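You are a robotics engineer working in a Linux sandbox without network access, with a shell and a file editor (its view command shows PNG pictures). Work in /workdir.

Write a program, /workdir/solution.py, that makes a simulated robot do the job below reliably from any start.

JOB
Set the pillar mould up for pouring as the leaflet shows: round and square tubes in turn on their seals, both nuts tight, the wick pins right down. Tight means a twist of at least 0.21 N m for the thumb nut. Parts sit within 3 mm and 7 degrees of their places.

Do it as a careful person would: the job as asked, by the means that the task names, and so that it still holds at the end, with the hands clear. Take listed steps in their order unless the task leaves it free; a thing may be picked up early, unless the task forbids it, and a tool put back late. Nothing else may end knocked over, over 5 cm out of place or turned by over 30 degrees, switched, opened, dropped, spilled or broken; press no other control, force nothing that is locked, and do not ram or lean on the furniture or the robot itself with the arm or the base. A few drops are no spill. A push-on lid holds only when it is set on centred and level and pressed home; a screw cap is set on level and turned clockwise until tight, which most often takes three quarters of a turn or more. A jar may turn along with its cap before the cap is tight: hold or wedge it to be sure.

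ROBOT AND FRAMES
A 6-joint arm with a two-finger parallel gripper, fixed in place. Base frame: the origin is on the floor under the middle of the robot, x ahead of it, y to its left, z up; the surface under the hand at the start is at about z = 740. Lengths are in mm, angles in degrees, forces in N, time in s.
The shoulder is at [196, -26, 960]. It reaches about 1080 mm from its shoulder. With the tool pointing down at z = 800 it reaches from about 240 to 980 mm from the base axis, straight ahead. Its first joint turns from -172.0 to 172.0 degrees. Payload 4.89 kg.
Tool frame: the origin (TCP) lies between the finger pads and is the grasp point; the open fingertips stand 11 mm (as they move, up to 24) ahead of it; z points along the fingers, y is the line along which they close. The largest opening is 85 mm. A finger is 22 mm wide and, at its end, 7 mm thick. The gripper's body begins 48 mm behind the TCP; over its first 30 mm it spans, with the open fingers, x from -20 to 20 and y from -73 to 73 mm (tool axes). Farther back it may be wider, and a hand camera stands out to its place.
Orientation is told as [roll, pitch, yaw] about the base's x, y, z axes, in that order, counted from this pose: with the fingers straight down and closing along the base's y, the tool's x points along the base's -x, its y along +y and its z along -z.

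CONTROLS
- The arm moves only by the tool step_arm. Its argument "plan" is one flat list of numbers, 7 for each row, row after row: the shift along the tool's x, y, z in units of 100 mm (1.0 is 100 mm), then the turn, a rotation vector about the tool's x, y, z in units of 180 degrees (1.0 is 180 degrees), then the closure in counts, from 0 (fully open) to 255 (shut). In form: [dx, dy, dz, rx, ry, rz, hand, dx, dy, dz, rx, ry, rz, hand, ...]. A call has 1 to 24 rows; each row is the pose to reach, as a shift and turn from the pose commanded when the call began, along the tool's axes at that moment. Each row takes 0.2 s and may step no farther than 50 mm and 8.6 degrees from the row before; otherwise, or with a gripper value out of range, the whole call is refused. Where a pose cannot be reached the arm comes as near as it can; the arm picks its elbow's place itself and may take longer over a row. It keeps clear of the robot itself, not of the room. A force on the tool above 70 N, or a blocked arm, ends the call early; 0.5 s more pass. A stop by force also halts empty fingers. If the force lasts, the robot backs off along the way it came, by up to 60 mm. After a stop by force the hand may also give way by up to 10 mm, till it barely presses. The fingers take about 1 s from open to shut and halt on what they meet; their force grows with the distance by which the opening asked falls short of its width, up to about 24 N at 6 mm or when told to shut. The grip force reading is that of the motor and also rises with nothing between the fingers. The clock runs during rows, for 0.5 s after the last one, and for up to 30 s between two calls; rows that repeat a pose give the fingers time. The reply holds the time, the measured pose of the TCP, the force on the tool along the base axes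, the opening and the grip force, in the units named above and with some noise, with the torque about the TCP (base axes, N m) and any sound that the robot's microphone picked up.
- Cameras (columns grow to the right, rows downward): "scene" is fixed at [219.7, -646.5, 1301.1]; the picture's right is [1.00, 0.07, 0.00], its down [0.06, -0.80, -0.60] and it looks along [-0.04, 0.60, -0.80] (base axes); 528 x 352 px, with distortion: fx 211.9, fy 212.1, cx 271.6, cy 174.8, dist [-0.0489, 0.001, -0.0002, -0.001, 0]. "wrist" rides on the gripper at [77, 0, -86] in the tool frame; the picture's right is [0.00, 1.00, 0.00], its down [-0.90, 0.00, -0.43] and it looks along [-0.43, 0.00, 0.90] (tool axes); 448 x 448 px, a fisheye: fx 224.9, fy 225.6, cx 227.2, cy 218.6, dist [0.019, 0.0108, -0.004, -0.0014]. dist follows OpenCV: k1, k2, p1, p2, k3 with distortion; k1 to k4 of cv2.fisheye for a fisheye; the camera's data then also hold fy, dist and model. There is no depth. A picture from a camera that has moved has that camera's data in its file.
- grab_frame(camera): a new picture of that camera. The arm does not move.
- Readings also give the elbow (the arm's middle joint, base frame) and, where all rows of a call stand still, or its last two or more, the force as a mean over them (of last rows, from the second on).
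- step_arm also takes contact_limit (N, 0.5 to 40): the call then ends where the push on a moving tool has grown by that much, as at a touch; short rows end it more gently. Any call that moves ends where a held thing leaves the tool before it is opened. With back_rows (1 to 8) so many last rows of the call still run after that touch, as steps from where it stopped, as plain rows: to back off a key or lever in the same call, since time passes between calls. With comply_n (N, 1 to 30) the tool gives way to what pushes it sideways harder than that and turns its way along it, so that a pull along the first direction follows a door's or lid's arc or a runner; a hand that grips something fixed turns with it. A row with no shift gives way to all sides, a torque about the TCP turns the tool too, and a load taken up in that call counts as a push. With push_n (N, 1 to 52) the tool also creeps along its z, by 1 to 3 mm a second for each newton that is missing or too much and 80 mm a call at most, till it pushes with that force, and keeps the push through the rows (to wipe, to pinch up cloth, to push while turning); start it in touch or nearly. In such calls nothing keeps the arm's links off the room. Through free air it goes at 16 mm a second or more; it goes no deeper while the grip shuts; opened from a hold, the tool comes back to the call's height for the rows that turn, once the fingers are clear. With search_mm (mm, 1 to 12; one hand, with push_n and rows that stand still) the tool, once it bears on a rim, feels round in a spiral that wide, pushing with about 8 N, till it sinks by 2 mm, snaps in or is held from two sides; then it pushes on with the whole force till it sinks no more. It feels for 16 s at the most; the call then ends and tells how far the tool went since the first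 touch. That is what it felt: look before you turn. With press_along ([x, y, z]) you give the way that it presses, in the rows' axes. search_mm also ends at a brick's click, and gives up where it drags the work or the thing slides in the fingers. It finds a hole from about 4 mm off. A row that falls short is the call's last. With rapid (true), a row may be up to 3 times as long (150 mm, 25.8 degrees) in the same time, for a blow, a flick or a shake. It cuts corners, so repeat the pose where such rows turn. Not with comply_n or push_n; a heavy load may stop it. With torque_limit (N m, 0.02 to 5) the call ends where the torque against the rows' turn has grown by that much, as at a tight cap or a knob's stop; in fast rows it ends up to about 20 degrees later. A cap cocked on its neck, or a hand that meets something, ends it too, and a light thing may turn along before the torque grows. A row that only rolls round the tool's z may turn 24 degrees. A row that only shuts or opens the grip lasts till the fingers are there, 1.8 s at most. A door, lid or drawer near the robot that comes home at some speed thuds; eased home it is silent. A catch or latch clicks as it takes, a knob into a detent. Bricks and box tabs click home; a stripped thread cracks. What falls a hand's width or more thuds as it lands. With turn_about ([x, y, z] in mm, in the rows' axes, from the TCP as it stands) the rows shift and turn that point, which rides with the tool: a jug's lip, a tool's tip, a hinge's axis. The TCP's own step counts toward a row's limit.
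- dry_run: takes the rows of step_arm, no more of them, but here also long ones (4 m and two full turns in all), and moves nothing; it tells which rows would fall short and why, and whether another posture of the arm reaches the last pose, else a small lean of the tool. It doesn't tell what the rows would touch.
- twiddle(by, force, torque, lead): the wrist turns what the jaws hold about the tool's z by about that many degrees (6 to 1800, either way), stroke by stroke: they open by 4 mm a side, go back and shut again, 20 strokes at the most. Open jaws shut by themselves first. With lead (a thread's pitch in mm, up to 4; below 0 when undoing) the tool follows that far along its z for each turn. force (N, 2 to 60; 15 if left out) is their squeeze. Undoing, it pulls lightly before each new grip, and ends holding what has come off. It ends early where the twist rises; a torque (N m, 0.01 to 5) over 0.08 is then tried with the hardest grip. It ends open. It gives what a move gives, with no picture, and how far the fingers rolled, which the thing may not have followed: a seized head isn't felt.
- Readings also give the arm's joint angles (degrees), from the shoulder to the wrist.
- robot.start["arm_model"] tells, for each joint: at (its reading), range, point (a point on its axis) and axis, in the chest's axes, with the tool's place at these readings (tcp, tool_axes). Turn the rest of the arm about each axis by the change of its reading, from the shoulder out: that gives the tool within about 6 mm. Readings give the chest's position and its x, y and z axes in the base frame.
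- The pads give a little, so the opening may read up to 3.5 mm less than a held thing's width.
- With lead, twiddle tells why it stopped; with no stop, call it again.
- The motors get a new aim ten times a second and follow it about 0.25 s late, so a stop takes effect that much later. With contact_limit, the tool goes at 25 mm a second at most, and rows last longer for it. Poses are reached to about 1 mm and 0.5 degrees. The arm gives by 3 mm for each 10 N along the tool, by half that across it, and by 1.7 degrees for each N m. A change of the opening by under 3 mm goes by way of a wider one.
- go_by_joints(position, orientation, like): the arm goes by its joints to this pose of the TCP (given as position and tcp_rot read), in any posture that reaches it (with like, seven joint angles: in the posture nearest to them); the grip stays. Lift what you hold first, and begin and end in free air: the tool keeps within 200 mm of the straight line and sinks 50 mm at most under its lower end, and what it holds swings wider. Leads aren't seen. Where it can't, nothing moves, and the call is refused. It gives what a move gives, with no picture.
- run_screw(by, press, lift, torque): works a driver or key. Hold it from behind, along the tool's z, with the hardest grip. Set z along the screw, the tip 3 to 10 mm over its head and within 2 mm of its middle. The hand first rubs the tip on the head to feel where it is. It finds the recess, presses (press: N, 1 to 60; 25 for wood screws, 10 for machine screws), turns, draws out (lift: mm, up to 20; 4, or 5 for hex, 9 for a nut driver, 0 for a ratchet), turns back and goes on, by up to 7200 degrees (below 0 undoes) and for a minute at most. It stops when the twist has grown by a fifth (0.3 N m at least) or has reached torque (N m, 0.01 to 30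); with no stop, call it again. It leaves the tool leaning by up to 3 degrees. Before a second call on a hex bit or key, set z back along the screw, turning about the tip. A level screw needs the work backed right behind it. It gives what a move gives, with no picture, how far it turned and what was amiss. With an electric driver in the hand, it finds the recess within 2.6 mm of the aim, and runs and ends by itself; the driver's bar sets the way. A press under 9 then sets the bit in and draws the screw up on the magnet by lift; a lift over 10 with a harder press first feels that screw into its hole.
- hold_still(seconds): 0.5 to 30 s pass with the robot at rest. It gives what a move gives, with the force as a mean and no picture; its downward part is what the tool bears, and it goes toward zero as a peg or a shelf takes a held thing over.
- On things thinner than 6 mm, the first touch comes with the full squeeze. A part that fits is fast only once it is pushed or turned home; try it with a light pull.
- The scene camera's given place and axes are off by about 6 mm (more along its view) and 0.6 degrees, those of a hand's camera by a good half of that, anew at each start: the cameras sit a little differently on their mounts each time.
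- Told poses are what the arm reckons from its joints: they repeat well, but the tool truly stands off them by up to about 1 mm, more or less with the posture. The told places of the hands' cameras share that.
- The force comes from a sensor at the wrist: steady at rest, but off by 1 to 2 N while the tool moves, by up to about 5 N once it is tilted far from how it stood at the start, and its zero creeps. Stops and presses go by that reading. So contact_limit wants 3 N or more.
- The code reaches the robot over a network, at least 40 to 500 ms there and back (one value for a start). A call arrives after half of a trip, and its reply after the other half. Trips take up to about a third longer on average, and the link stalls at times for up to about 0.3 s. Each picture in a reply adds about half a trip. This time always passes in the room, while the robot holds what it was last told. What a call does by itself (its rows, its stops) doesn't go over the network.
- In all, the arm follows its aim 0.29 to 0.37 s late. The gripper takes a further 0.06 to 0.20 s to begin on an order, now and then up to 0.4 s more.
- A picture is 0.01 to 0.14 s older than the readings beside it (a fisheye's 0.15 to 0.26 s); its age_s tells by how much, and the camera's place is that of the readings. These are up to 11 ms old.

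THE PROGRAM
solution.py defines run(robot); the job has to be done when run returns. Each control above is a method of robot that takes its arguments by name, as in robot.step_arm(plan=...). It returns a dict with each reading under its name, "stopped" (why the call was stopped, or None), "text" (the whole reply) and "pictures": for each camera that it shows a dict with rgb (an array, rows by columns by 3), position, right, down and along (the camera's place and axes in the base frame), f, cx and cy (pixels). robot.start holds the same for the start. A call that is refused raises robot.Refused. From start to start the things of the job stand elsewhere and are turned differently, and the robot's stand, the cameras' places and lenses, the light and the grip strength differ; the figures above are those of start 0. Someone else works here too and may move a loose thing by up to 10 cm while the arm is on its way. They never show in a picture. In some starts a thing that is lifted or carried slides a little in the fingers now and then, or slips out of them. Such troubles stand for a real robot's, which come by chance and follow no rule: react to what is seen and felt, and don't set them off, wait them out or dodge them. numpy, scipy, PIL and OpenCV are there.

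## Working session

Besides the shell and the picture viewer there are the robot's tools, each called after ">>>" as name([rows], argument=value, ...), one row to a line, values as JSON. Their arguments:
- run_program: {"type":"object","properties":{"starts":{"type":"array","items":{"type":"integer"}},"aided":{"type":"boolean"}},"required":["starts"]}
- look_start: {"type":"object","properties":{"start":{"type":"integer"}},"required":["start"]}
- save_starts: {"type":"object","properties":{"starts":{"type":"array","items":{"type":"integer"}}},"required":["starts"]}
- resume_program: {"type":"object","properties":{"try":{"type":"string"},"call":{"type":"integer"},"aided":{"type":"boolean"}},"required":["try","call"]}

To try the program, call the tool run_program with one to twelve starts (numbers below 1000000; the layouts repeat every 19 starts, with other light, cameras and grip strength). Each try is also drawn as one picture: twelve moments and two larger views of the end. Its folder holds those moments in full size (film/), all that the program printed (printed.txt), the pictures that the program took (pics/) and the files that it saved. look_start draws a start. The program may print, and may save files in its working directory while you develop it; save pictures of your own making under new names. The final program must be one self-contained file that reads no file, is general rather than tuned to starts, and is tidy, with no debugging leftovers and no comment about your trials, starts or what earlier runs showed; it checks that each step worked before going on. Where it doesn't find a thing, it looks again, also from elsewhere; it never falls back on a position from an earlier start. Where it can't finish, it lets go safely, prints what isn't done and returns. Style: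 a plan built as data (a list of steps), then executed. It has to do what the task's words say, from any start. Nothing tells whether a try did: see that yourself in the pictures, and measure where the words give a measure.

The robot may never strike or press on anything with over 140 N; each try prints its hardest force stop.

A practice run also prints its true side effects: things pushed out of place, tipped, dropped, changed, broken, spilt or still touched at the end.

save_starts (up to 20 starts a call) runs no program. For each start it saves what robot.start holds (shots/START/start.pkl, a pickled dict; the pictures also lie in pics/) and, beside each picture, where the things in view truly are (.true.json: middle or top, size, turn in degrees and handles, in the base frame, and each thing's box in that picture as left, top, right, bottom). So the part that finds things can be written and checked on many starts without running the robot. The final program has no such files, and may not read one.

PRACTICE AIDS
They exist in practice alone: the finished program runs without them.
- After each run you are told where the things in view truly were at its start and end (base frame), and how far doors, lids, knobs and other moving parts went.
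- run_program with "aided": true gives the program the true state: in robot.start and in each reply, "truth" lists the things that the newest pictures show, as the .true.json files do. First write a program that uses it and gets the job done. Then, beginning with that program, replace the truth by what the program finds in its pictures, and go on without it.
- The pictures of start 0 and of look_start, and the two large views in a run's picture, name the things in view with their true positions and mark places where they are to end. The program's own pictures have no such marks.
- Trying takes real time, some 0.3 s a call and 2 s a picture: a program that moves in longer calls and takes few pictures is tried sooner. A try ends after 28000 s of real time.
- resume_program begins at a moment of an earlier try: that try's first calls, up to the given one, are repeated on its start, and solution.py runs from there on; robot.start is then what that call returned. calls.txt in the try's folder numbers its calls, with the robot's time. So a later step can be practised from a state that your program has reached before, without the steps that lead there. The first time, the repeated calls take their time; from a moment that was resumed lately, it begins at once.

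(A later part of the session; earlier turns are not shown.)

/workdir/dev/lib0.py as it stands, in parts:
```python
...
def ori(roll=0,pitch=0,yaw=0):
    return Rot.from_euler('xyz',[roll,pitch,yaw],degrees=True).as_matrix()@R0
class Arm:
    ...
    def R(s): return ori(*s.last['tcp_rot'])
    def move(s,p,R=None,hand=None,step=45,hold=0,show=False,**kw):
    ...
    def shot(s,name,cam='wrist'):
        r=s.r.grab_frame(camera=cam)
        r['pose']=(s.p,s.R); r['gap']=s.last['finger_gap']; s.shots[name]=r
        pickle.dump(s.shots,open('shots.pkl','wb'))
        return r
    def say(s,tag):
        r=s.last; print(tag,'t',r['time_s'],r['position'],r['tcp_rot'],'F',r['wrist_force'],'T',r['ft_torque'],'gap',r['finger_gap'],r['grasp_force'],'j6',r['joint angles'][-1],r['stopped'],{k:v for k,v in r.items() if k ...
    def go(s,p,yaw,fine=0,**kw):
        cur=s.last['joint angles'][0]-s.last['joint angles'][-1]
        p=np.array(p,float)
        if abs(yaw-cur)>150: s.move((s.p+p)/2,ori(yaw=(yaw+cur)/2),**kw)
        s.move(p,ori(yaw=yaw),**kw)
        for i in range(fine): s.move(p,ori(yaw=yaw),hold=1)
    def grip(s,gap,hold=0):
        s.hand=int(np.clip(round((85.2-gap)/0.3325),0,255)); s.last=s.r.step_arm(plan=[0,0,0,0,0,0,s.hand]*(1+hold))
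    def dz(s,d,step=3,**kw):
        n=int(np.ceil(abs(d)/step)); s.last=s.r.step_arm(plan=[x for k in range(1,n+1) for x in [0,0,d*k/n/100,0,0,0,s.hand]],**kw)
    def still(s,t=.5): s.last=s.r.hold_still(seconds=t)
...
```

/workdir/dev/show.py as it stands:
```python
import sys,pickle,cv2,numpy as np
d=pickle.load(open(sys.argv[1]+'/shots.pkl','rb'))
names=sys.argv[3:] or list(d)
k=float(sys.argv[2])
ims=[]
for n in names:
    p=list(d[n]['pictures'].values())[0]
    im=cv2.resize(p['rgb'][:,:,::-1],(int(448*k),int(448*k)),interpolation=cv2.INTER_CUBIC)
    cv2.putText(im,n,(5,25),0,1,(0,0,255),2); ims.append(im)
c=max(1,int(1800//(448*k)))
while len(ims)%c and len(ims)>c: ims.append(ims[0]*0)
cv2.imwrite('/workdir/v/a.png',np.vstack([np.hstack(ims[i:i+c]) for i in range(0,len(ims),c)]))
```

```bash
cd /workdir; head -48 runs/005_start1/printed.txt | cut -c1-190; python3 dev/show.py runs/005_start1 1.0 s0a s0b s0c s0d s1b s1c s1d s0s t0a t0b t0c t0d t1a t1b t1c t1d
```

```text
target [ 658.43 -411.28  890.  ] 40.65
go t 1.9 [658.8, -411.0, 890.1] [0.4, 0.1, 40.5] F [-0.6, 0.3, 0.3] T [-0.06, -0.07, 0.01] gap 85.2 0.0 j6 -85.6 None {}
still t 3.1 [658.6, -411.0, 890.3] [0.2, 0.0, 40.5] F [-0.6, 0.0, 0.2] T [-0.01, -0.06, 0.0] gap 85.2 0.0 j6 -85.6 None {'mean force': [-0.44, 0.04, 0.32]}
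still t 4.2 [658.6, -411.0, 890.2] [0.2, 0.0, 40.5] F [-0.6, 0.1, 0.5] T [-0.02, -0.06, 0.0] gap 85.2 0.1 j6 -85.6 None {'mean force': [-0.49, 0.06, 0.24]}
corr t 5.2 [657.9, -411.9, 890.1] [-0.2, -0.2, 40.9] F [-0.6, 0.0, 0.4] T [-0.01, -0.06, 0.01] gap 85.2 0.2 j6 -86.2 None {}
corr t 6.2 [658.5, -410.4, 890.2] [-0.1, -0.1, 40.8] F [-0.6, -0.3, 0.3] T [0.02, -0.08, 0.0] gap 85.2 0.1 j6 -86.0 None {}
corr t 7.2 [659.0, -412.0, 888.9] [0.3, 0.1, 40.4] F [-0.2, 0.3, 0.2] T [-0.05, -0.01, 0.0] gap 85.2 0.1 j6 -85.5 None {}
corr t 8.2 [658.2, -411.0, 890.8] [-0.3, 0.2, 40.7] F [-0.3, -0.5, 0.3] T [0.08, -0.04, 0.0] gap 85.2 0.1 j6 -85.8 None {}
target [ 658.43 -411.28  800.  ] 40.65
go t 9.6 [658.6, -411.7, 800.2] [0.2, -0.2, 40.7] F [0.3, 0.1, 0.8] T [-0.01, 0.04, 0.0] gap 85.2 0.1 j6 -85.9 None {}
still t 10.8 [658.4, -411.5, 800.0] [0.2, -0.2, 40.7] F [-0.1, -0.1, 0.5] T [0.01, 0.0, 0.0] gap 85.2 0.1 j6 -85.9 None {'mean force': [-0.08, -0.08, 0.58]}
still t 11.9 [658.4, -411.6, 800.0] [0.2, -0.2, 40.7] F [0.0, 0.0, 0.6] T [0.0, 0.01, 0.0] gap 85.2 0.0 j6 -85.9 None {'mean force': [-0.1, -0.02, 0.45]}
corr t 12.9 [658.5, -411.5, 800.0] [-0.1, 0.2, 40.7] F [-0.2, -0.2, 0.5] T [0.01, -0.02, 0.0] gap 85.2 0.1 j6 -85.8 None {}
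corr t 13.9 [658.5, -411.5, 800.1] [-0.1, 0.2, 40.7] F [-0.1, -0.1, 0.7] T [0.0, -0.01, 0.0] gap 85.2 0.0 j6 -85.8 None {}
corr t 14.9 [658.2, -410.3, 799.9] [0.2, -0.2, 40.7] F [0.2, -0.1, 0.5] T [0.01, 0.04, 0.01] gap 85.2 0.2 j6 -85.9 None {}
corr t 15.9 [658.6, -411.5, 799.9] [0.0, 0.2, 40.3] F [-0.7, -0.2, 0.1] T [0.05, -0.08, 0.01] gap 85.2 0.1 j6 -85.4 None {}
touch pocket t 20.4 [658.6, -411.2, 777.9] [0.0, 0.1, 40.4] F [-1.3, 0.2, 2.5] T [0.13, -0.07, 0.02] gap 0.7 0.2 j6 -85.5 stopped in row 10: the force on the tool changed by as much as was a
still t 21.6 [658.6, -411.3, 778.1] [0.0, 0.1, 40.4] F [-0.2, -0.9, 0.8] T [0.13, -0.02, 0.0] gap 4.3 0.0 j6 -85.5 None {'mean force': [-0.29, -0.69, 1.05]}
1 t 22.6 [658.7, -411.3, 778.0] [0.0, 0.0, 40.4] F [0.2, -0.9, 2.7] T [0.15, 0.06, 0.01] gap 2.9 0.5 j6 -85.5 None {}
still t 23.7 [658.7, -411.3, 778.0] [0.0, 0.0, 40.4] F [-0.1, -0.6, 3.3] T [0.1, -0.01, 0.01] gap 2.9 0.2 j6 -85.5 None {'mean force': [0.11, -0.75, 3.0]}
2 t 25.9 [658.7, -411.3, 778.0] [0.0, 0.0, 40.4] F [-0.5, -0.1, 5.3] T [0.12, 0.02, -0.01] gap 2.9 0.5 j6 -85.5 None {'mean force': [-0.39, -0.21, 5.12]}
-1 t 28.0 [658.6, -411.6, 779.0] [0.0, 0.1, 40.4] F [-0.3, 0.2, 0.1] T [-0.03, -0.03, 0.0] gap 4.3 0.0 j6 -85.5 None {'mean force': [0.02, -0.01, 0.1]}
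touch table t 33.8 [703.8, -464.7, 764.0] [-0.2, -0.1, 40.8] F [0.1, -0.3, 1.2] T [0.05, 0.02, 0.0] gap 4.3 0.1 j6 -86.4 stopped in row 15: the force on the tool changed by as much as was as
still t 34.9 [703.8, -464.8, 764.0] [-0.2, -0.1, 40.8] F [-0.4, -0.3, 0.8] T [0.05, -0.04, 0.0] gap 4.3 0.0 j6 -86.4 None {'mean force': [-0.25, -0.21, 0.95]}
2 t 37.1 [703.8, -464.8, 764.0] [-0.2, -0.1, 40.8] F [-0.1, 0.0, 3.0] T [0.04, 0.01, 0.01] gap 4.3 0.0 j6 -86.4 None {'mean force': [-0.11, -0.07, 3.34]}
at t 42.2 [611.9, -309.5, 766.8] [0.2, 0.1, 60.7] F [-0.5, -0.8, 0.3] T [0.13, -0.06, -0.01] gap 65.3 0.0 j6 -102.2 None {}
grip t 44.7 [611.9, -309.5, 766.9] [0.2, 0.1, 60.7] F [-0.1, -0.6, 0.2] T [0.1, -0.01, -0.01] gap 46.1 28.2 j6 -102.2 None {'mean force': [-0.29, -0.76, 0.44]}
lift t 45.9 [611.8, -309.5, 806.5] [0.2, 0.1, 60.7] F [0.2, -0.8, 0.1] T [0.13, 0.03, -0.01] gap 46.1 28.7 j6 -102.2 None {}
hover t 53.3 [747.4, -335.5, 789.0] [0.1, -0.1, 40.4] F [0.6, 0.0, 0.0] T [0.01, 0.09, 0.01] gap 46.1 28.1 j6 -76.5 None {}
down t 55.6 [747.4, -335.6, 783.9] [0.1, -0.1, 40.4] F [0.2, -0.1, 0.2] T [0.02, 0.04, 0.0] gap 46.1 28.9 j6 -76.5 stopped in row 7: the force on the tool changed by as much as was asked; th
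still t 56.8 [747.4, -335.6, 784.4] [0.1, -0.1, 40.4] F [-0.2, -0.5, -0.1] T [0.08, -0.02, 0.0] gap 46.1 28.6 j6 -76.5 None {'mean force': [-0.22, -0.35, 0.04]}
open t 58.4 [747.4, -335.6, 784.4] [0.1, -0.1, 40.4] F [-0.1, -1.0, 0.5] T [0.15, -0.01, -0.01] gap 60.0 0.0 j6 -76.5 None {'mean force': [-0.16, -0.65, 0.38]}
at t 65.4 [696.7, -227.5, 766.9] [0.0, 0.1, -7.8] F [-0.3, -0.4, 0.3] T [0.06, -0.04, -0.01] gap 64.8 0.0 j6 -23.3 None {}
grip t 67.7 [696.6, -227.5, 766.4] [0.4, 0.0, -7.9] F [0.1, -0.4, 0.2] T [0.08, 0.0, 0.01] gap 46.1 28.2 j6 -23.3 None {'mean force': [-0.2, -0.3, 0.25]}
lift t 68.9 [696.5, -227.4, 806.2] [0.4, 0.1, -7.9] F [-0.1, -0.9, -0.2] T [0.14, -0.02, 0.0] gap 46.1 28.3 j6 -23.3 None {}
hover t 74.7 [701.9, -373.4, 790.2] [-0.2, 0.0, 41.0] F [-0.2, -0.6, -0.2] T [0.1, -0.02, 0.01] gap 46.1 29.0 j6 -81.6 None {}
down t 78.2 [701.7, -373.6, 780.7] [-0.2, 0.0, 41.0] F [-0.2, -0.6, 0.6] T [0.07, -0.05, -0.03] gap 46.1 28.1 j6 -81.6 stopped in row 13: the force on the tool changed by as much as was aske
still t 79.3 [701.7, -373.6, 780.7] [-0.2, 0.0, 41.0] F [-0.2, -0.3, 0.4] T [0.05, -0.03, -0.02] gap 46.1 28.3 j6 -81.6 None {'mean force': [-0.16, -0.44, 0.48]}
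open t 80.7 [701.7, -373.6, 780.7] [-0.2, 0.0, 41.0] F [-0.5, -0.4, 0.2] T [0.07, -0.07, 0.0] gap 60.0 0.1 j6 -81.6 None {'mean force': [-0.32, -0.3, 0.11]}
at t 90.5 [867.2, -269.8, 806.6] [-0.1, -0.3, -49.0] F [-0.1, -1.0, 0.3] T [0.15, 0.0, 0.0] gap 64.8 0.0 j6 21.5 None {}
grip t 93.0 [867.2, -269.8, 806.6] [0.0, -0.3, -49.0] F [0.0, -0.8, 0.3] T [0.11, 0.02, -0.01] gap 41.5 27.9 j6 21.5 None {'mean force': [-0.1, -0.78, 0.2]}
lift t 94.8 [866.9, -269.4, 946.7] [-0.1, -0.3, -49.0] F [0.0, -0.7, -0.3] T [0.1, 0.01, -0.01] gap 41.5 28.0 j6 21.5 None {}
hover t 101.8 [745.9, -335.4, 847.3] [0.2, -0.2, 40.8] F [0.3, -0.4, -1.0] T [0.07, 0.03, 0.0] gap 41.5 27.9 j6 -77.0 None {}
down t 105.9 [746.2, -335.3, 833.6] [0.2, -0.2, 40.8] F [-0.7, -0.9, 0.3] T [0.13, -0.11, 0.0] gap 41.5 28.2 j6 -77.0 stopped in row 16: the force on the tool changed by as much as was asked
still t 107.0 [746.2, -335.3, 833.7] [0.2, -0.2, 40.8] F [-0.6, -0.6, -0.2] T [0.07, -0.09, -0.01] gap 41.5 28.0 j6 -77.0 None {'mean force': [-0.58, -0.7, 0.24]}
push t 109.2 [746.3, -335.4, 833.6] [0.1, -0.3, 40.8] F [-1.9, 0.2, 6.0] T [0.12, -0.08, 0.0] gap 41.5 28.1 j6 -77.0 None {'mean force': [-1.93, 0.19, 5.84]}
open t 111.6 [746.4, -335.4, 833.6] [0.2, -0.2, 40.8] F [-0.6, -0.9, 0.6] T [0.14, -0.09, -0.01] gap 59.5 0.0 j6 -77.0 None {'mean force': [-0.53, -0.94, 0.53]}
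at t 120.4 [813.9, -190.8, 806.9] [0.0, -0.1, 43.7] F [0.0, -1.1, -0.3] T [0.17, 0.0, 0.0] gap 65.5 0.0 j6 -67.8 None {}
```

View /workdir/v/a.png

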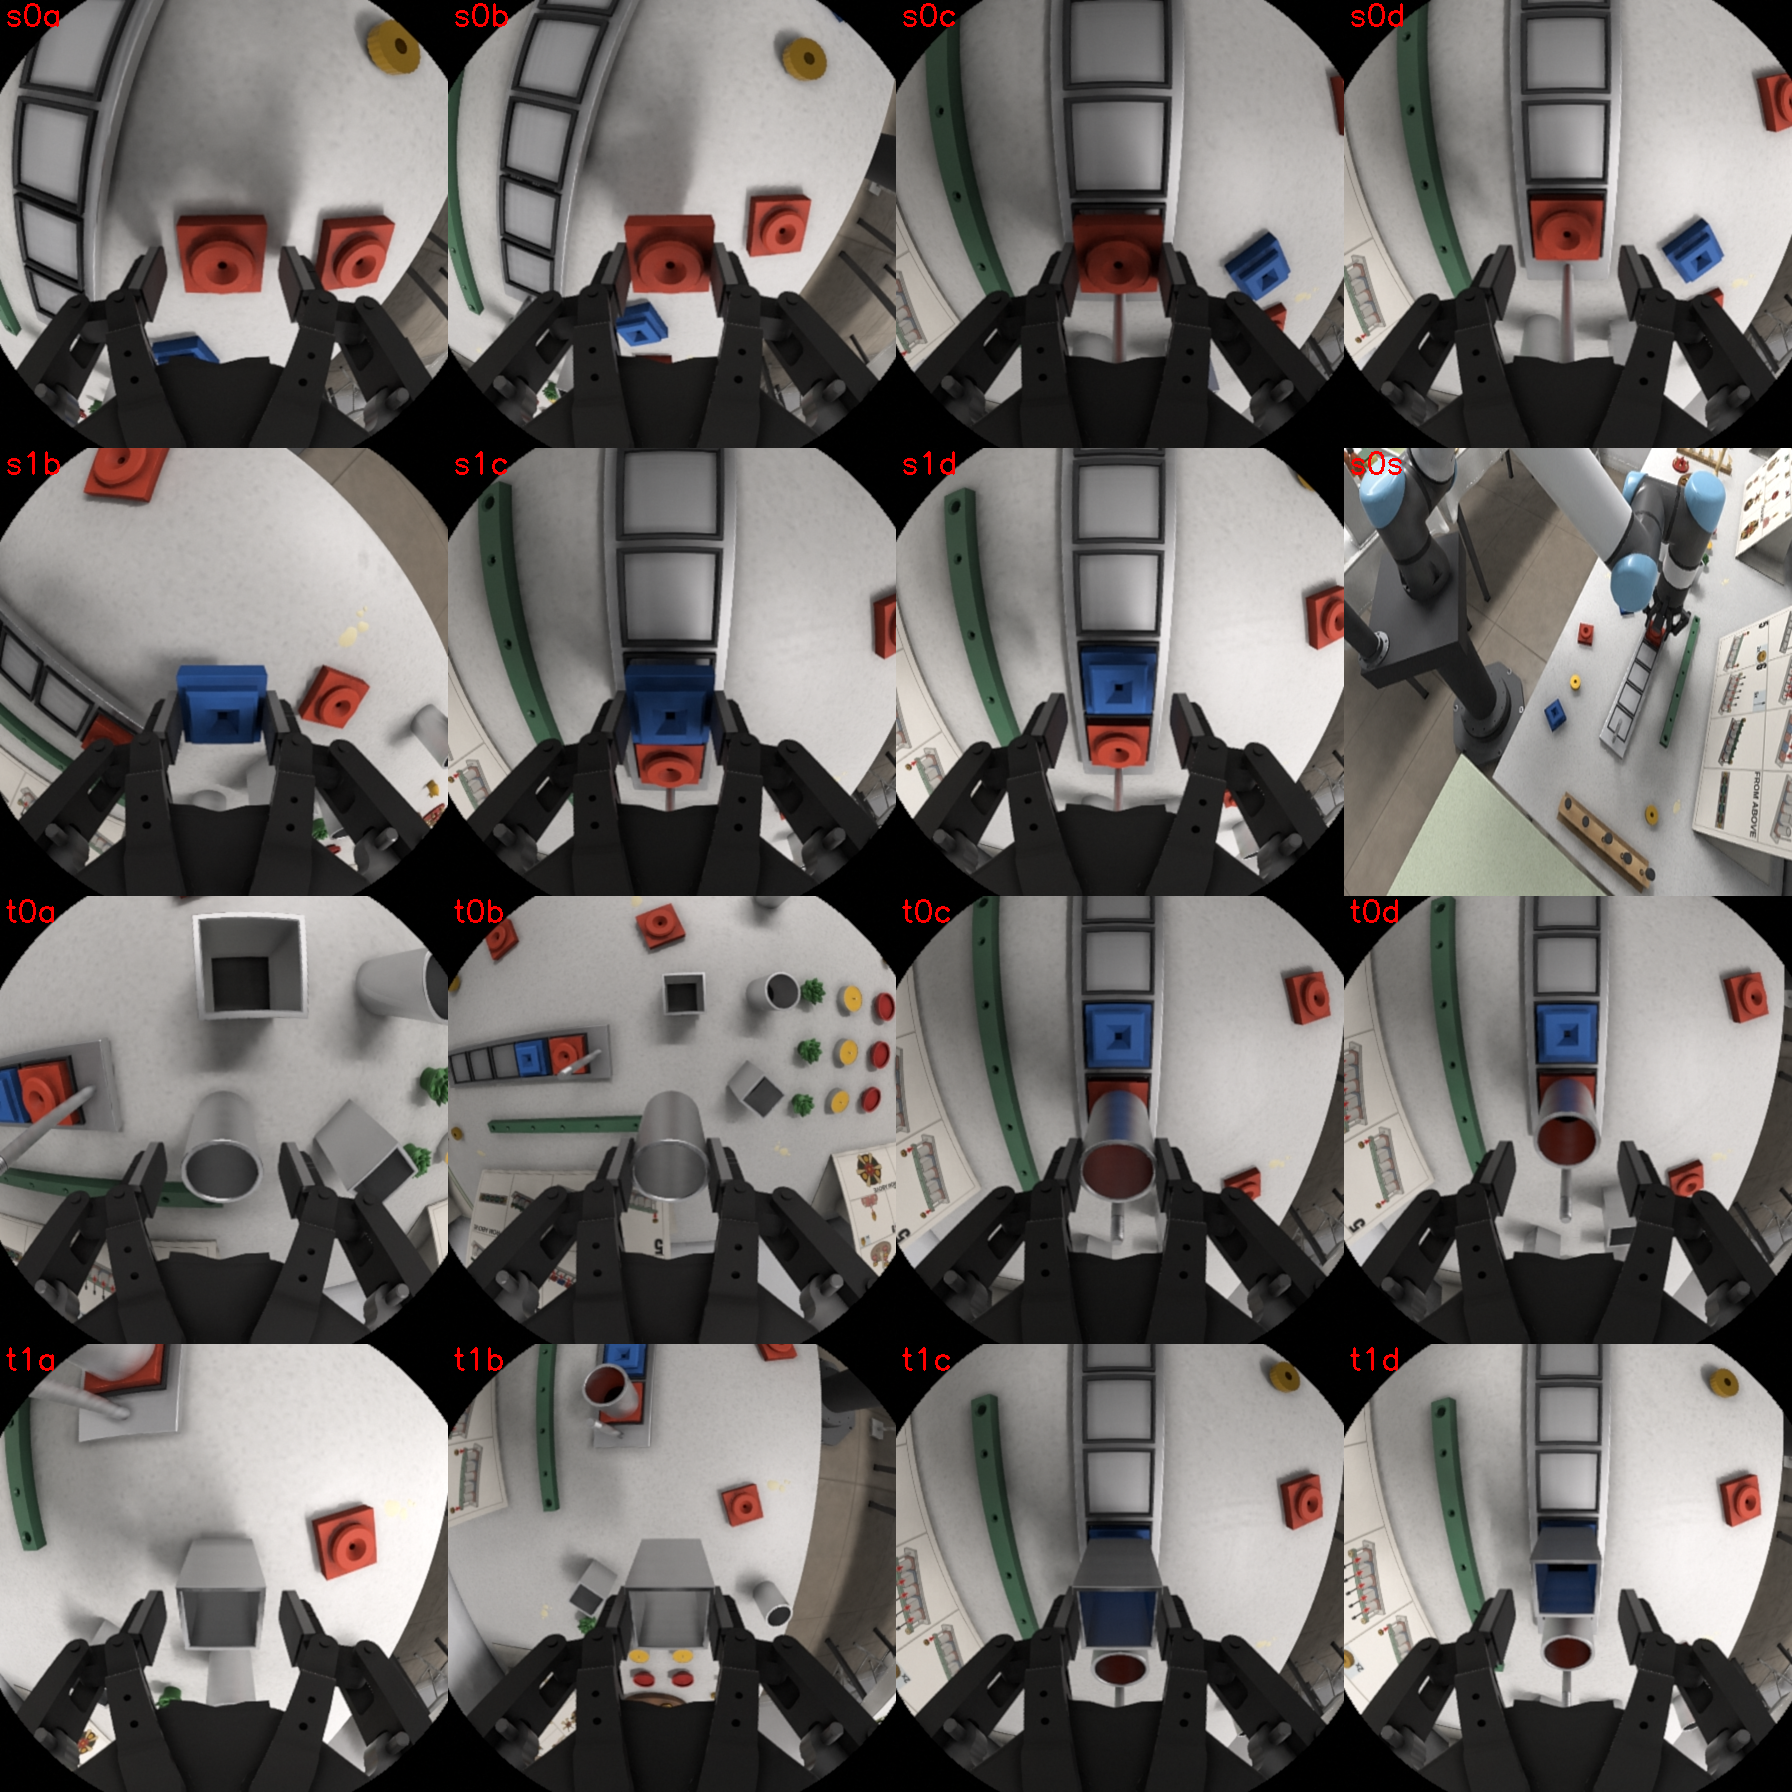

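```bash
cd /workdir; python3 - <<'EOF'
s=open('dev/lib0.py').read()
s=s.replace("        for i in range(fine): s.move(p,ori(yaw=yaw),hold=1)\n","""        if fine: s.settle(p,ori(yaw=yaw))
    def settle(s,p,R,n=4,gain=1,it=5,tol=.2,log=False):
        out=[]
        for i in range(it+1):
            d=s.R.T@(p-s.p); rv=Rot.from_matrix(s.R.T@R).as_rotvec(degrees=True)
            out.append((round(float(np.linalg.norm(d)),2),round(float(np.linalg.norm(rv)),2)))
            if i==it or (np.linalg.norm(d)<tol and np.linalg.norm(rv)<tol): break
            s.last=s.r.step_arm(plan=[float(x) for k in range(1,n+1) for x in [*(gain*d*k/n/100),*(gain*rv*k/n/180),s.hand]])
        if log: print(n,gain,out)
""")
open('dev/lib0.py','w').write(s)
EOF
cat dev/lib0.py > solution.py; cat >> solution.py <<'EOF'
def run(robot):
    a=Arm(robot)
    B=np.array([658.43,-411.28,740.]); by=40.65; u=np.array([np.cos(np.radians(by)),np.sin(np.radians(by)),0]); v=np.array([u[1],-u[0],0])
    rng=np.random.default_rng(0)
    a.hand=60
    a.go([*a.p[:2],960],by)
    for n,g in ((1,.5),(3,1),(3,.6),(8,1),(8,.6)):
        for k in range(4):
            p=B+220*Z+rng.uniform(-40,40,3); y=by+rng.uniform(-20,20)
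            a.go(p,y); a.settle(p,ori(yaw=y),n,g,6,.0,True)
    def seal(name,xy,yaw,i,yo):
        a.go([*a.p[:2],900],a.last['joint angles'][0]-a.last['joint angles'][-1])
        a.go([*xy,900],yaw,hand=60); a.go([*xy,740+21.7+5.5],yaw,fine=1); a.say('at')
        a.grip(0); a.dz(-140,30)
        t=B+58*i*u
        a.go(t+160*Z,yo); a.go(t+50*Z,yo,fine=2); a.say('hover'); a.shot(name+'c')
        a.dz(14,1,contact_limit=8); a.say('down')
        a.grip(60); a.dz(-30,30)
    seal('s2',[734,-139],-27,0,by)
    seal('s3',[404,-421],-74,-1,by-180)
    seal('s4',[540,-268],-116,-2,by-180)
    def tube(name,xy,yaw,i,yo):
        a.go([*a.p[:2],960],a.last['joint angles'][0]-a.last['joint angles'][-1])
        a.go([*xy,960],yaw,hand=60); a.go([*xy,740+65+22-20],yaw,fine=1); a.say('at')
        a.grip(0); a.dz(-140,30)
        t=B+58*i*u
        a.go(t+207*Z,yo); a.go(t+(67+15+21+4)*Z,yo,fine=2); a.say('hover'); a.shot(name+'c')
        a.dz(20,1,contact_limit=8); a.say('down')
        a.grip(60); a.dz(-30,30); a.shot(name+'d')
    tube('t2',[884,-116],-139,0,by)
    tube('t3',[954,-211],-86,-1,by-180)
    tube('t4',[795,-1],-49,-2,by-180)
    a.go([*a.p[:2],900],by-180)
    a.go([793,-442,900],43-180,hand=130); a.shot('bar0'); a.go([793,-442,800],43-180); a.shot('bar1')
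EOF
```

```text
(no output)
```

>>> resume_program(try="005_start1", call=110, aided=true)

```text
start 1: the program ran to its end; ended at 602 s after 276 calls; force stops 0; side effects: none; picture: runs/006_start1/film.png
truly, at the start (base frame, mm): mould base middle [658.0, -412.0, 800.0], turned -139.0 degrees; round mould seal middle [734.0, -139.0, 750.0], turned -27.0 degrees; round mould tube middle [795.0, -1.0, 772.0], turned 177.0 degrees; wick pin middle [397.0, -591.0, 799.0], turned -134.0 degrees; square mould seal middle [697.0, -227.0, 750.0], turned -8.0 degrees; square mould tube middle [814.0, -191.0, 772.0], turned -136.0 degrees; wick pin middle [427.0, -622.0, 799.0], turned -134.0 degrees; round mould seal middle [612.0, -310.0, 750.0], turned 61.0 degrees; round mould tube middle [884.0, -116.0, 772.0], turned 142.0 degrees; wick pin middle [462.0, -654.0, 799.0], turned -134.0 degrees; square mould seal middle [404.0, -421.0, 750.0], turned -164.0 degrees; square mould tube middle [954.0, -211.0, 772.0], turned -86.0 degrees; wick pin middle [492.0, -685.0, 799.0], turned -134.0 degrees; round mould seal middle [540.0, -268.0, 750.0], turned -116.0 degrees; round mould tube middle [867.0, -270.0, 772.0], turned -130.0 degrees; wick pin middle [525.0, -715.0, 799.0], turned -134.0 degrees
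truly, at the end (base frame, mm): mould base middle [658.0, -411.0, 800.0], turned -139.0 degrees; round mould tube middle [570.0, -488.0, 799.0], turned 86.0 degrees; wick pin middle [397.0, -591.0, 799.0], turned -134.0 degrees; square mould seal middle [702.0, -373.0, 764.0], turned 41.0 degrees; square mould tube middle [702.0, -373.0, 799.0], turned -139.0 degrees; wick pin middle [427.0, -622.0, 799.0], turned -134.0 degrees; round mould seal middle [746.0, -335.0, 764.0], turned 41.0 degrees; round mould tube middle [659.0, -411.0, 799.0], turned -38.0 degrees; wick pin middle [462.0, -654.0, 799.0], turned -134.0 degrees; square mould tube middle [614.0, -450.0, 799.0], turned -139.0 degrees; wick pin middle [492.0, -685.0, 799.0], turned -134.0 degrees; round mould seal middle [570.0, -488.0, 764.0], turned -139.0 degrees; round mould tube middle [746.0, -335.0, 799.0], turned -41.0 degrees; wick pin middle [525.0, -715.0, 799.0], turned -134.0 degrees; clamp bar middle [793.0, -442.0, 747.0], turned 43.0 degrees; thumb nut middle [475.0, -373.0, 747.0], turned -36.0 degrees
.7, -0.9] T [0.1, 0.02, 0.0] gap 46.1 28.7 j6 84.8 None {}
down t 477.8 [570.9, -487.0, 781.7] [0.1, -0.1, -139.4] F [0.2, -1.0, 0.8] T [0.17, -0.01, 0.0] gap 46.1 28.1 j6 84.8 stopped in row 14: the force on the tool changed by as much as was asked; the commanded pose now lies on the row's line, as far along as the tool got {'stopped in row 14': "the force on the tool changed by as much as was asked; the commanded pose now lies on the row's line, as far along as the tool got"}
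at t 494.4 [883.8, -116.8, 806.4] [-0.2, 0.2, -139.0] F [0.2, -0.6, -0.6] T [0.09, 0.03, 0.0] gap 64.8 0.1 j6 121.5 None {}
hover t 513.9 [658.3, -410.5, 846.8] [0.1, -0.1, 40.9] F [0.0, -0.4, -0.6] T [0.06, -0.01, 0.01] gap 41.3 28.8 j6 -86.0 None {}
down t 518.6 [658.8, -410.8, 833.5] [0.0, -0.1, 40.9] F [0.3, -1.7, 0.1] T [0.15, 0.03, 0.0] gap 41.3 28.6 j6 -86.0 stopped in row 19: the force on the tool changed by as much as was asked; the commanded pose now lies on the row's line, as far along as the tool got {'stopped in row 19': "the force on the tool changed by as much as was asked; the commanded pose now lies on the row's line, as far along as the tool got"}
at t 536.5 [953.1, -210.7, 807.2] [0.0, 0.0, -85.9] F [0.1, -0.9, -0.4] T [0.14, 0.02, 0.01] gap 65.5 0.1 j6 64.2 None {}
hover t 552.5 [614.5, -449.5, 847.7] [0.1, 0.1, -139.3] F [0.3, -0.5, -1.1] T [0.09, 0.04, 0.01] gap 42.0 29.2 j6 89.4 None {}
down t 557.1 [614.4, -448.9, 834.8] [-0.1, -0.4, -139.3] F [0.1, -0.4, 0.8] T [0.09, 0.03, 0.01] gap 42.0 28.2 j6 89.6 stopped in row 18: the force on the tool changed by as much as was asked; the commanded pose now lies on the row's line, as far along as the tool got {'stopped in row 18': "the force on the tool changed by as much as was asked; the commanded pose now lies on the row's line, as far along as the tool got"}
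at t 573.8 [794.6, -0.7, 806.7] [-0.1, 0.3, -48.7] F [0.5, -0.1, 0.4] T [0.01, 0.06, 0.0] gap 65.3 0.0 j6 38.1 None {}
hover t 590.1 [571.1, -486.6, 846.8] [0.3, 0.0, -139.7] F [0.6, -1.1, -0.8] T [0.14, 0.07, 0.01] gap 42.0 27.5 j6 85.2 None {}
down t 594.7 [571.0, -487.0, 833.9] [0.2, 0.0, -139.7] F [0.4, -0.4, 0.6] T [0.09, 0.05, 0.01] gap 42.0 28.6 j6 85.2 stopped in row 18: the force on the tool changed by as much as was asked; the commanded pose now lies on the row's line, as far along as the tool got {'stopped in row 18': "the force on the tool changed by as much as was asked; the commanded pose now lies on the row's line, as far along as the tool got"}
```

```bash
cd /workdir; ls runs; cut -c1-200 runs/006*/printed.txt; tail -3 runs/006*/calls.txt
```

```text
002_start1
003_start1
004_start1
005_start1
006_start1
1 0.5 [(0.77, 0.23), (0.67, 0.33), (0.67, 0.21), (1.05, 0.21), (0.88, 0.33), (0.72, 0.33), (0.61, 0.21)]
1 0.5 [(1.01, 0.24), (0.61, 0.25), (0.57, 0.38), (0.77, 0.16), (0.67, 0.25), (0.5, 0.38), (1.17, 0.25)]
1 0.5 [(0.75, 0.36), (0.89, 0.32), (0.64, 0.26), (0.72, 0.24), (0.8, 0.24), (0.91, 0.53), (0.88, 0.3)]
1 0.5 [(0.93, 0.02), (0.8, 0.19), (0.88, 0.19), (0.55, 0.28), (0.35, 0.28), (0.42, 0.22), (0.74, 0.19)]
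3 1 [(1.17, 0.19), (0.44, 0.21), (0.79, 0.19), (0.73, 0.55), (0.91, 0.39), (1.03, 0.41), (0.63, 0.47)]
3 1 [(0.59, 0.3), (1.2, 0.45), (0.74, 0.3), (0.67, 0.3), (0.49, 0.29), (0.63, 0.45), (1.49, 0.3)]
3 1 [(0.29, 0.31), (0.28, 0.32), (0.41, 0.25), (0.68, 0.42), (1.17, 0.36), (1.21, 0.5), (0.37, 0.31)]
3 1 [(0.49, 0.25), (1.17, 0.28), (0.43, 0.22), (0.91, 0.28), (0.59, 0.22), (0.46, 0.22), (0.52, 0.28)]
3 0.6 [(0.69, 0.26), (0.56, 0.37), (0.47, 0.34), (0.54, 0.34), (0.54, 0.33), (0.54, 0.59), (0.76, 0.38)]
3 0.6 [(0.86, 0.41), (0.69, 0.28), (1.0, 0.28), (0.39, 0.41), (0.39, 0.28), (0.39, 0.28), (0.39, 0.3)]
3 0.6 [(0.93, 0.6), (0.71, 0.11), (0.78, 0.11), (0.96, 0.11), (0.96, 0.11), (0.69, 0.11), (0.8, 0.11)]
3 0.6 [(1.19, 0.43), (0.53, 0.42), (0.45, 0.23), (0.56, 0.52), (1.03, 0.23), (0.34, 0.23), (0.42, 0.46)]
8 1 [(0.94, 0.26), (0.43, 0.19), (0.92, 0.19), (0.63, 0.38), (1.05, 0.4), (0.77, 0.19), (0.65, 0.38)]
8 1 [(1.04, 0.37), (0.24, 0.3), (0.24, 0.28), (1.01, 0.44), (0.3, 0.44), (0.37, 0.38), (0.38, 0.38)]
8 1 [(1.14, 0.47), (0.74, 0.26), (0.8, 0.26), (0.42, 0.52), (0.4, 0.19), (0.58, 0.19), (0.58, 0.61)]
8 1 [(0.33, 0.42), (0.78, 0.26), (0.26, 0.26), (0.31, 0.53), (0.52, 0.43), (0.56, 0.42), (1.21, 0.39)]
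8 0.6 [(1.19, 0.25), (0.38, 0.39), (0.44, 0.26), (0.46, 0.36), (0.47, 0.36), (0.47, 0.39), (0.61, 0.41)]
8 0.6 [(0.76, 0.29), (0.83, 0.37), (0.73, 0.23), (0.6, 0.23), (0.78, 0.42), (0.46, 0.31), (0.34, 0.26)]
8 0.6 [(0.8, 0.23), (0.73, 0.43), (1.02, 0.11), (0.55, 0.11), (0.88, 0.11), (0.41, 0.11), (0.41, 0.11)]
8 0.6 [(0.62, 0.44), (0.51, 0.43), (0.43, 0.35), (0.77, 0.46), (0.69, 0.3), (0.75, 0.32), (0.5, 0.32)]
at t 388.1 [733.8, -138.7, 767.4] [0.1, 0.0, -27.1] F [0.4, -0.4, -0.5] T [0.06, 0.05, 0.0] gap 65.3 0.1 j6 4.2 None {}
hover t 404.1 [658.0, -412.0, 790.3] [0.4, -0.1, 40.8] F [0.3, -0.3, -0.8] T [0.06, 0.04, 0.0] gap 46.1 27.9 j6 -86.1 None {}
down t 407.7 [658.0, -411.8, 781.5] [0.1, 0.0, 40.8] F [0.8, -0.9, 0.5] T [0.11, 0.09, 0.02] gap 46.1 28.3 j6 -86.0 stopped in row 14: the force on the tool changed by as much as was asked; the comman
at t 424.1 [404.1, -421.6, 767.6] [0.1, 0.0, -73.8] F [-3.0, 1.2, 8.0] T [0.05, 0.34, -0.05] gap 66.5 3.2 j6 8.7 None {}
hover t 439.9 [614.2, -448.9, 789.9] [0.3, -0.2, -139.1] F [0.7, -0.4, -0.2] T [0.07, 0.09, 0.0] gap 46.1 28.6 j6 89.3 None {}
down t 443.8 [614.5, -449.7, 780.9] [0.1, -0.1, -139.1] F [0.2, -0.7, -0.1] T [0.09, 0.0, 0.01] gap 46.1 28.6 j6 89.3 stopped in row 14: the force on the tool changed by as much as was asked; the comm
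at t 458.8 [540.0, -268.3, 767.2] [0.0, 0.2, -116.0] F [0.9, -1.3, -1.0] T [0.2, 0.12, 0.01] gap 64.8 0.0 j6 72.7 None {}
hover t 474.0 [571.0, -486.9, 790.5] [0.2, -0.1, -139.4] F [0.1, -0.7, -0.9] T [0.1, 0.02, 0.0] gap 46.1 28.7 j6 84.8 None {}
down t 477.8 [570.9, -487.0, 781.7] [0.1, -0.1, -139.4] F [0.2, -1.0, 0.8] T [0.17, -0.01, 0.0] gap 46.1 28.1 j6 84.8 stopped in row 14: the force on the tool changed by as much as was asked; the comm
at t 494.4 [883.8, -116.8, 806.4] [-0.2, 0.2, -139.0] F [0.2, -0.6, -0.6] T [0.09, 0.03, 0.0] gap 64.8 0.1 j6 121.5 None {}
hover t 513.9 [658.3, -410.5, 846.8] [0.1, -0.1, 40.9] F [0.0, -0.4, -0.6] T [0.06, -0.01, 0.01] gap 41.3 28.8 j6 -86.0 None {}
down t 518.6 [658.8, -410.8, 833.5] [0.0, -0.1, 40.9] F [0.3, -1.7, 0.1] T [0.15, 0.03, 0.0] gap 41.3 28.6 j6 -86.0 stopped in row 19: the force on the tool changed by as much as was asked; the comman
at t 536.5 [953.1, -210.7, 807.2] [0.0, 0.0, -85.9] F [0.1, -0.9, -0.4] T [0.14, 0.02, 0.01] gap 65.5 0.1 j6 64.2 None {}
hover t 552.5 [614.5, -449.5, 847.7] [0.1, 0.1, -139.3] F [0.3, -0.5, -1.1] T [0.09, 0.04, 0.01] gap 42.0 29.2 j6 89.4 None {}
down t 557.1 [614.4, -448.9, 834.8] [-0.1, -0.4, -139.3] F [0.1, -0.4, 0.8] T [0.09, 0.03, 0.01] gap 42.0 28.2 j6 89.6 stopped in row 18: the force on the tool changed by as much as was asked; the com
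at t 573.8 [794.6, -0.7, 806.7] [-0.1, 0.3, -48.7] F [0.5, -0.1, 0.4] T [0.01, 0.06, 0.0] gap 65.3 0.0 j6 38.1 None {}
hover t 590.1 [571.1, -486.6, 846.8] [0.3, 0.0, -139.7] F [0.6, -1.1, -0.8] T [0.14, 0.07, 0.01] gap 42.0 27.5 j6 85.2 None {}
down t 594.7 [571.0, -487.0, 833.9] [0.2, 0.0, -139.7] F [0.4, -0.4, 0.6] T [0.09, 0.05, 0.01] gap 42.0 28.6 j6 85.2 stopped in row 18: the force on the tool changed by as much as was asked; the comma
384 600.7 s grab_frame
385 602.1 s step_arm
386 602.3 s grab_frame
```

```bash
cd /workdir; cat >> dev/lib0.py <<'EOF'
class Arm2(Arm):
    """tracks the commanded pose"""
    def __init__(s,robot):
        super().__init__(robot)
        if 'position' not in s.last: s.still()
        s.cp=s.p; s.cR=s.R
    def say(s,tag):
        r=s.last; print(tag,'t',r['time_s'],r['position'],r['tcp_rot'],'e',np.round(s.p-s.cp,1),np.round(Rot.from_matrix(s.R@s.cR.T).as_rotvec(degrees=True),2),'F',r.get('mean force',r['wrist_force']),'T',r['ft_torque'],'gap',r['finger_gap'],r['grasp_force'],'j6',r['joint angles'][-1],(r['stopped'] or '')[:50])
    def extra(s):
        print('   |'+' | '.join(l for l in s.last['text'].split('\n') if l.split(':')[0] not in ('time_s', 'position', 'tcp_rot', 'wrist_force', 'ft_torque', 'finger_gap', 'grasp_force', 'joint angles', 'elbow', "joints allow a turn about the tool's z of", 'chest position', 'chest axes')))
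    @property
    def yaw(s):
        j=s.last['joint angles']; y=s.last['tcp_rot'][2]; return y+360*round((j[0]-j[-1]-y)/360)
    def sync(s,p,yaw):
        s.last=s.r.go_by_joints(position=[float(x) for x in p],orientation=[0,0,float(yaw)],like=s.last['joint angles']); s.cp=np.array(p,float); s.cR=ori(yaw=yaw)
    def go(s,p,yaw=None,hand=None,step=45,hold=0,**kw):
        if hand is not None: s.hand=hand
        p=np.array(p,float)
        if yaw is not None and abs(yaw-s.yaw)>170: s.go((s.cp+p)/2,(yaw+s.yaw)/2)
        R=s.cR if yaw is None else ori(yaw=yaw)
        d=s.cR.T@(p-s.cp); rv=Rot.from_matrix(s.cR.T@R).as_rotvec(degrees=True)
        n=int(max(1,np.ceil(np.linalg.norm(d)/step),np.ceil(np.linalg.norm(rv)/8.3))); n=min(n,24-hold)
        rows=[list(d*k/n/100)+list(rv*k/n/180)+[s.hand] for k in range(1,n+1)]
        rows+=[rows[-1]]*hold
        s.last=s.r.step_arm(plan=[float(x) for r in rows for x in r],**kw)
        if 'push_n' in kw or 'comply_n' in kw: s.cp=s.p; s.cR=s.R
        elif s.last['stopped']:
            e=(p-s.cp)/np.linalg.norm(p-s.cp); s.cp=s.cp+e*((s.p-s.cp)@e); s.cR=R
        else: s.cp=p; s.cR=R
import time
B=np.array([658.43,-411.28,740.]); by=40.65; u=np.array([np.cos(np.radians(by)),np.sin(np.radians(by)),0]); v=np.array([u[1],-u[0],0])
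EOF
cat dev/lib0.py > solution.py; cat >> solution.py <<'EOF'
def run(robot):
    t0=time.time()
    a=Arm2(robot); a.hand=130
    a.sync([793,-442,800],-137); a.say('sync'); print(time.time()-t0)
    a.go([793.6,-442.6,740+24+2],-137); a.say('at'); a.shot('b0'); print(time.time()-t0)
    a.grip(0); a.say('grip'); print(time.time()-t0)
    a.go(a.cp+135*Z,hold=2); a.say('lift');print(time.time()-t0); a.shot('b1'); print(time.time()-t0)
    H=B+(26+120+4)*Z
    a.go(H+10*Z,by-180); a.go(H,hold=2); a.say('hover'); a.shot('b2'); a.shot('b2s','scene')
    for du,dv in ((0,1),(0,2),(0,3),(0,-1),(0,-2),(0,-3)):
        a.go(H+du*u+dv*v); a.say(f'{du} {dv}'); a.go(a.cp-10*Z,step=1.5,contact_limit=4); a.say('  down'); a.go(H+du*u+dv*v)
    print(time.time()-t0)
    a.go(H); a.go(H-40*Z,step=2,contact_limit=8); a.say('seat'); a.grip(40); a.say('open'); a.go(a.cp+40*Z); a.shot('b3'); print(time.time()-t0)
    a.go([475,-373,900],-139,hand=110); a.go([475.6,-372.4,740+23.6+4],-139); a.shot('n0'); a.grip(0); a.say('grip'); a.go(a.cp+140*Z)
    H=B-156*u+(27.6+120+4)*Z
    a.go(H+15*Z,by-180); a.go(H,hold=2); a.say('hover'); a.shot('n1'); print(time.time()-t0)
    for du,dv in ((0,3),(0,2),(0,1),(0,0)):
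        a.go(H+du*u+dv*v); a.say(f'{du} {dv}'); a.go(a.cp-10*Z,step=1.5,contact_limit=4); a.say('  down'); a.extra()
        if dv: a.go(H+du*u+dv*v,contact_limit=5); a.say('  up')
    a.shot('n2')
    for k in range(3):
        a.last=robot.twiddle(by=360,lead=1.25,torque=0.3); a.say('tw'); a.extra(); a.shot(f'n3{k}'); print(time.time()-t0)
EOF
```

```text
(no output)
```

>>> resume_program(try="006_start1", call=385, aided=true)

```text
start 1: the program ran to its end; ended at 759 s after 59 calls; force stops 0; side effects: none; picture: runs/007_start1/film.png
truly, at the start (base frame, mm): mould base middle [658.0, -412.0, 800.0], turned -139.0 degrees; round mould seal middle [734.0, -139.0, 750.0], turned -27.0 degrees; round mould tube middle [795.0, -1.0, 772.0], turned 177.0 degrees; wick pin middle [397.0, -591.0, 799.0], turned -134.0 degrees; square mould seal middle [697.0, -227.0, 750.0], turned -8.0 degrees; square mould tube middle [814.0, -191.0, 772.0], turned -136.0 degrees; wick pin middle [427.0, -622.0, 799.0], turned -134.0 degrees; round mould seal middle [612.0, -310.0, 750.0], turned 61.0 degrees; round mould tube middle [884.0, -116.0, 772.0], turned 142.0 degrees; wick pin middle [462.0, -654.0, 799.0], turned -134.0 degrees; square mould seal middle [404.0, -421.0, 750.0], turned -164.0 degrees; square mould tube middle [954.0, -211.0, 772.0], turned -86.0 degrees; wick pin middle [492.0, -685.0, 799.0], turned -134.0 degrees; round mould seal middle [540.0, -268.0, 750.0], turned -116.0 degrees; round mould tube middle [867.0, -270.0, 772.0], turned -130.0 degrees; wick pin middle [525.0, -715.0, 799.0], turned -134.0 degrees
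truly, at the end (base frame, mm): mould base middle [658.0, -411.0, 800.0], turned -139.0 degrees; round mould seal middle [658.0, -411.0, 764.0], turned 41.0 degrees; round mould tube middle [570.0, -488.0, 799.0], turned 86.0 degrees; wick pin middle [397.0, -591.0, 799.0], turned -134.0 degrees; square mould tube middle [702.0, -373.0, 799.0], turned -139.0 degrees; wick pin middle [427.0, -622.0, 799.0], turned -134.0 degrees; round mould tube middle [659.0, -411.0, 799.0], turned -38.0 degrees; wick pin middle [462.0, -654.0, 799.0], turned -134.0 degrees; square mould seal middle [613.0, -449.0, 764.0], turned 131.0 degrees; square mould tube middle [613.0, -449.0, 799.0], turned -140.0 degrees; wick pin middle [492.0, -685.0, 799.0], turned -134.0 degrees; round mould seal middle [570.0, -487.0, 764.0], turned -139.0 degrees; wick pin middle [525.0, -715.0, 799.0], turned -134.0 degrees; clamp bar middle [659.0, -411.0, 839.0], turned 41.0 degrees; thumb nut middle [540.0, -513.0, 857.0], turned -34.0 degrees; thumb nut middle [588.0, -653.0, 747.0], turned -56.0 degrees
. ] [-0.07  0.08  0.15] F [0.0, -0.5, -0.9] T [0.07, -0.01, 0.0] gap 28.8 29.4 j6 81.3 
0 2 t 659.0 [542.1, -514.5, 891.3] [0.0, -0.1, -139.2] e [ 0.7 -0.1 -0.3] [-0.07  0.08  0.15] F [0.0, -0.8, -0.5] T [0.11, 0.0, 0.01] gap 28.8 29.0 j6 81.4 
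  down t 661.0 [541.6, -513.9, 886.4] [-0.1, 0.0, -139.2] e [0.2 0.5 0. ] [0.08 0.07 0.15] F [0.2, -0.3, -0.2] T [0.16, 0.08, 0.01] gap 28.8 29.1 j6 81.4 stopped in row 7: the force on the tool changed by
   |stopped in row 7: the force on the tool changed by as much as was asked; the commanded pose now lies on the row's line, as far along as the tool got
  up t 662.0 [541.8, -514.1, 891.6] [0.0, -0.1, -139.2] e [0.4 0.3 0. ] [-0.07  0.08  0.15] F [0.1, -0.7, -1.0] T [0.09, 0.0, 0.01] gap 28.8 29.4 j6 81.4 
0 1 t 663.0 [540.7, -513.6, 891.5] [0.0, 0.0, -139.2] e [-0.   0.1 -0.1] [0.   0.   0.15] F [0.3, -0.6, -0.7] T [0.09, 0.03, 0.0] gap 28.8 28.9 j6 81.3 
  down t 665.1 [540.9, -513.7, 885.7] [-0.1, 0.0, -139.2] e [ 0.2 -0.   0. ] [0.08 0.07 0.15] F [0.4, -0.5, -1.5] T [0.14, 0.01, 0.01] gap 28.8 28.9 j6 81.3 stopped in row 7: the force on the tool changed by
   |stopped in row 7: the force on the tool changed by as much as was asked; the commanded pose now lies on the row's line, as far along as the tool got
  up t 666.2 [540.8, -513.5, 891.5] [0.0, -0.1, -139.2] e [ 0.1  0.2 -0.1] [-0.07  0.08  0.15] F [0.5, -1.2, -1.3] T [0.18, 0.05, 0.0] gap 28.8 28.8 j6 81.3 
0 0 t 667.2 [540.1, -512.4, 891.6] [0.0, -0.1, -139.2] e [0.  0.5 0. ] [-0.07  0.08  0.15] F [0.3, -0.8, -1.1] T [0.12, 0.02, 0.01] gap 28.8 28.3 j6 81.3 
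  down t 669.4 [540.5, -512.7, 881.9] [0.0, -0.1, -139.2] e [0.4 0.2 0.3] [-0.07  0.08  0.15] F [0.7, -1.2, -0.4] T [0.17, 0.08, 0.02] gap 28.8 28.2 j6 81.3 
   |
tw t 698.5 [539.3, -513.4, 880.2] [0.1, -0.3, -139.2] e [-0.8 -0.5 -1.4] [-0.27  0.16  0.15] F [0.08, -0.89, -0.07] T [0.14, 0.03, 0.01] gap 43.9 0.1 j6 81.3 
   |mean force: [0.08, -0.89, -0.07] | fingers rolled: 360.0 | strokes: 3
167.71475172042847
tw t 728.1 [539.8, -512.9, 879.1] [-0.3, -0.3, -139.4] e [-0.3  0.  -2.5] [ 0.03  0.42 -0.05] F [0.0, -1.04, -0.07] T [0.18, 0.02, 0.0] gap 43.9 0.1 j6 81.6 
   |mean force: [0.0, -1.04, -0.07] | fingers rolled: 360.0 | strokes: 3
225.2810697555542
tw t 758.5 [540.0, -512.8, 878.6] [-0.6, -0.5, -138.9] e [-0.1  0.1 -3. ] [0.13 0.77 0.45] F [-0.41, -1.35, -0.14] T [0.2, -0.05, 0.01] gap 43.9 0.0 j6 81.2 
   |mean force: [-0.41, -1.35, -0.14] | fingers rolled: 360.0 | strokes: 3
284.7445991039276
```

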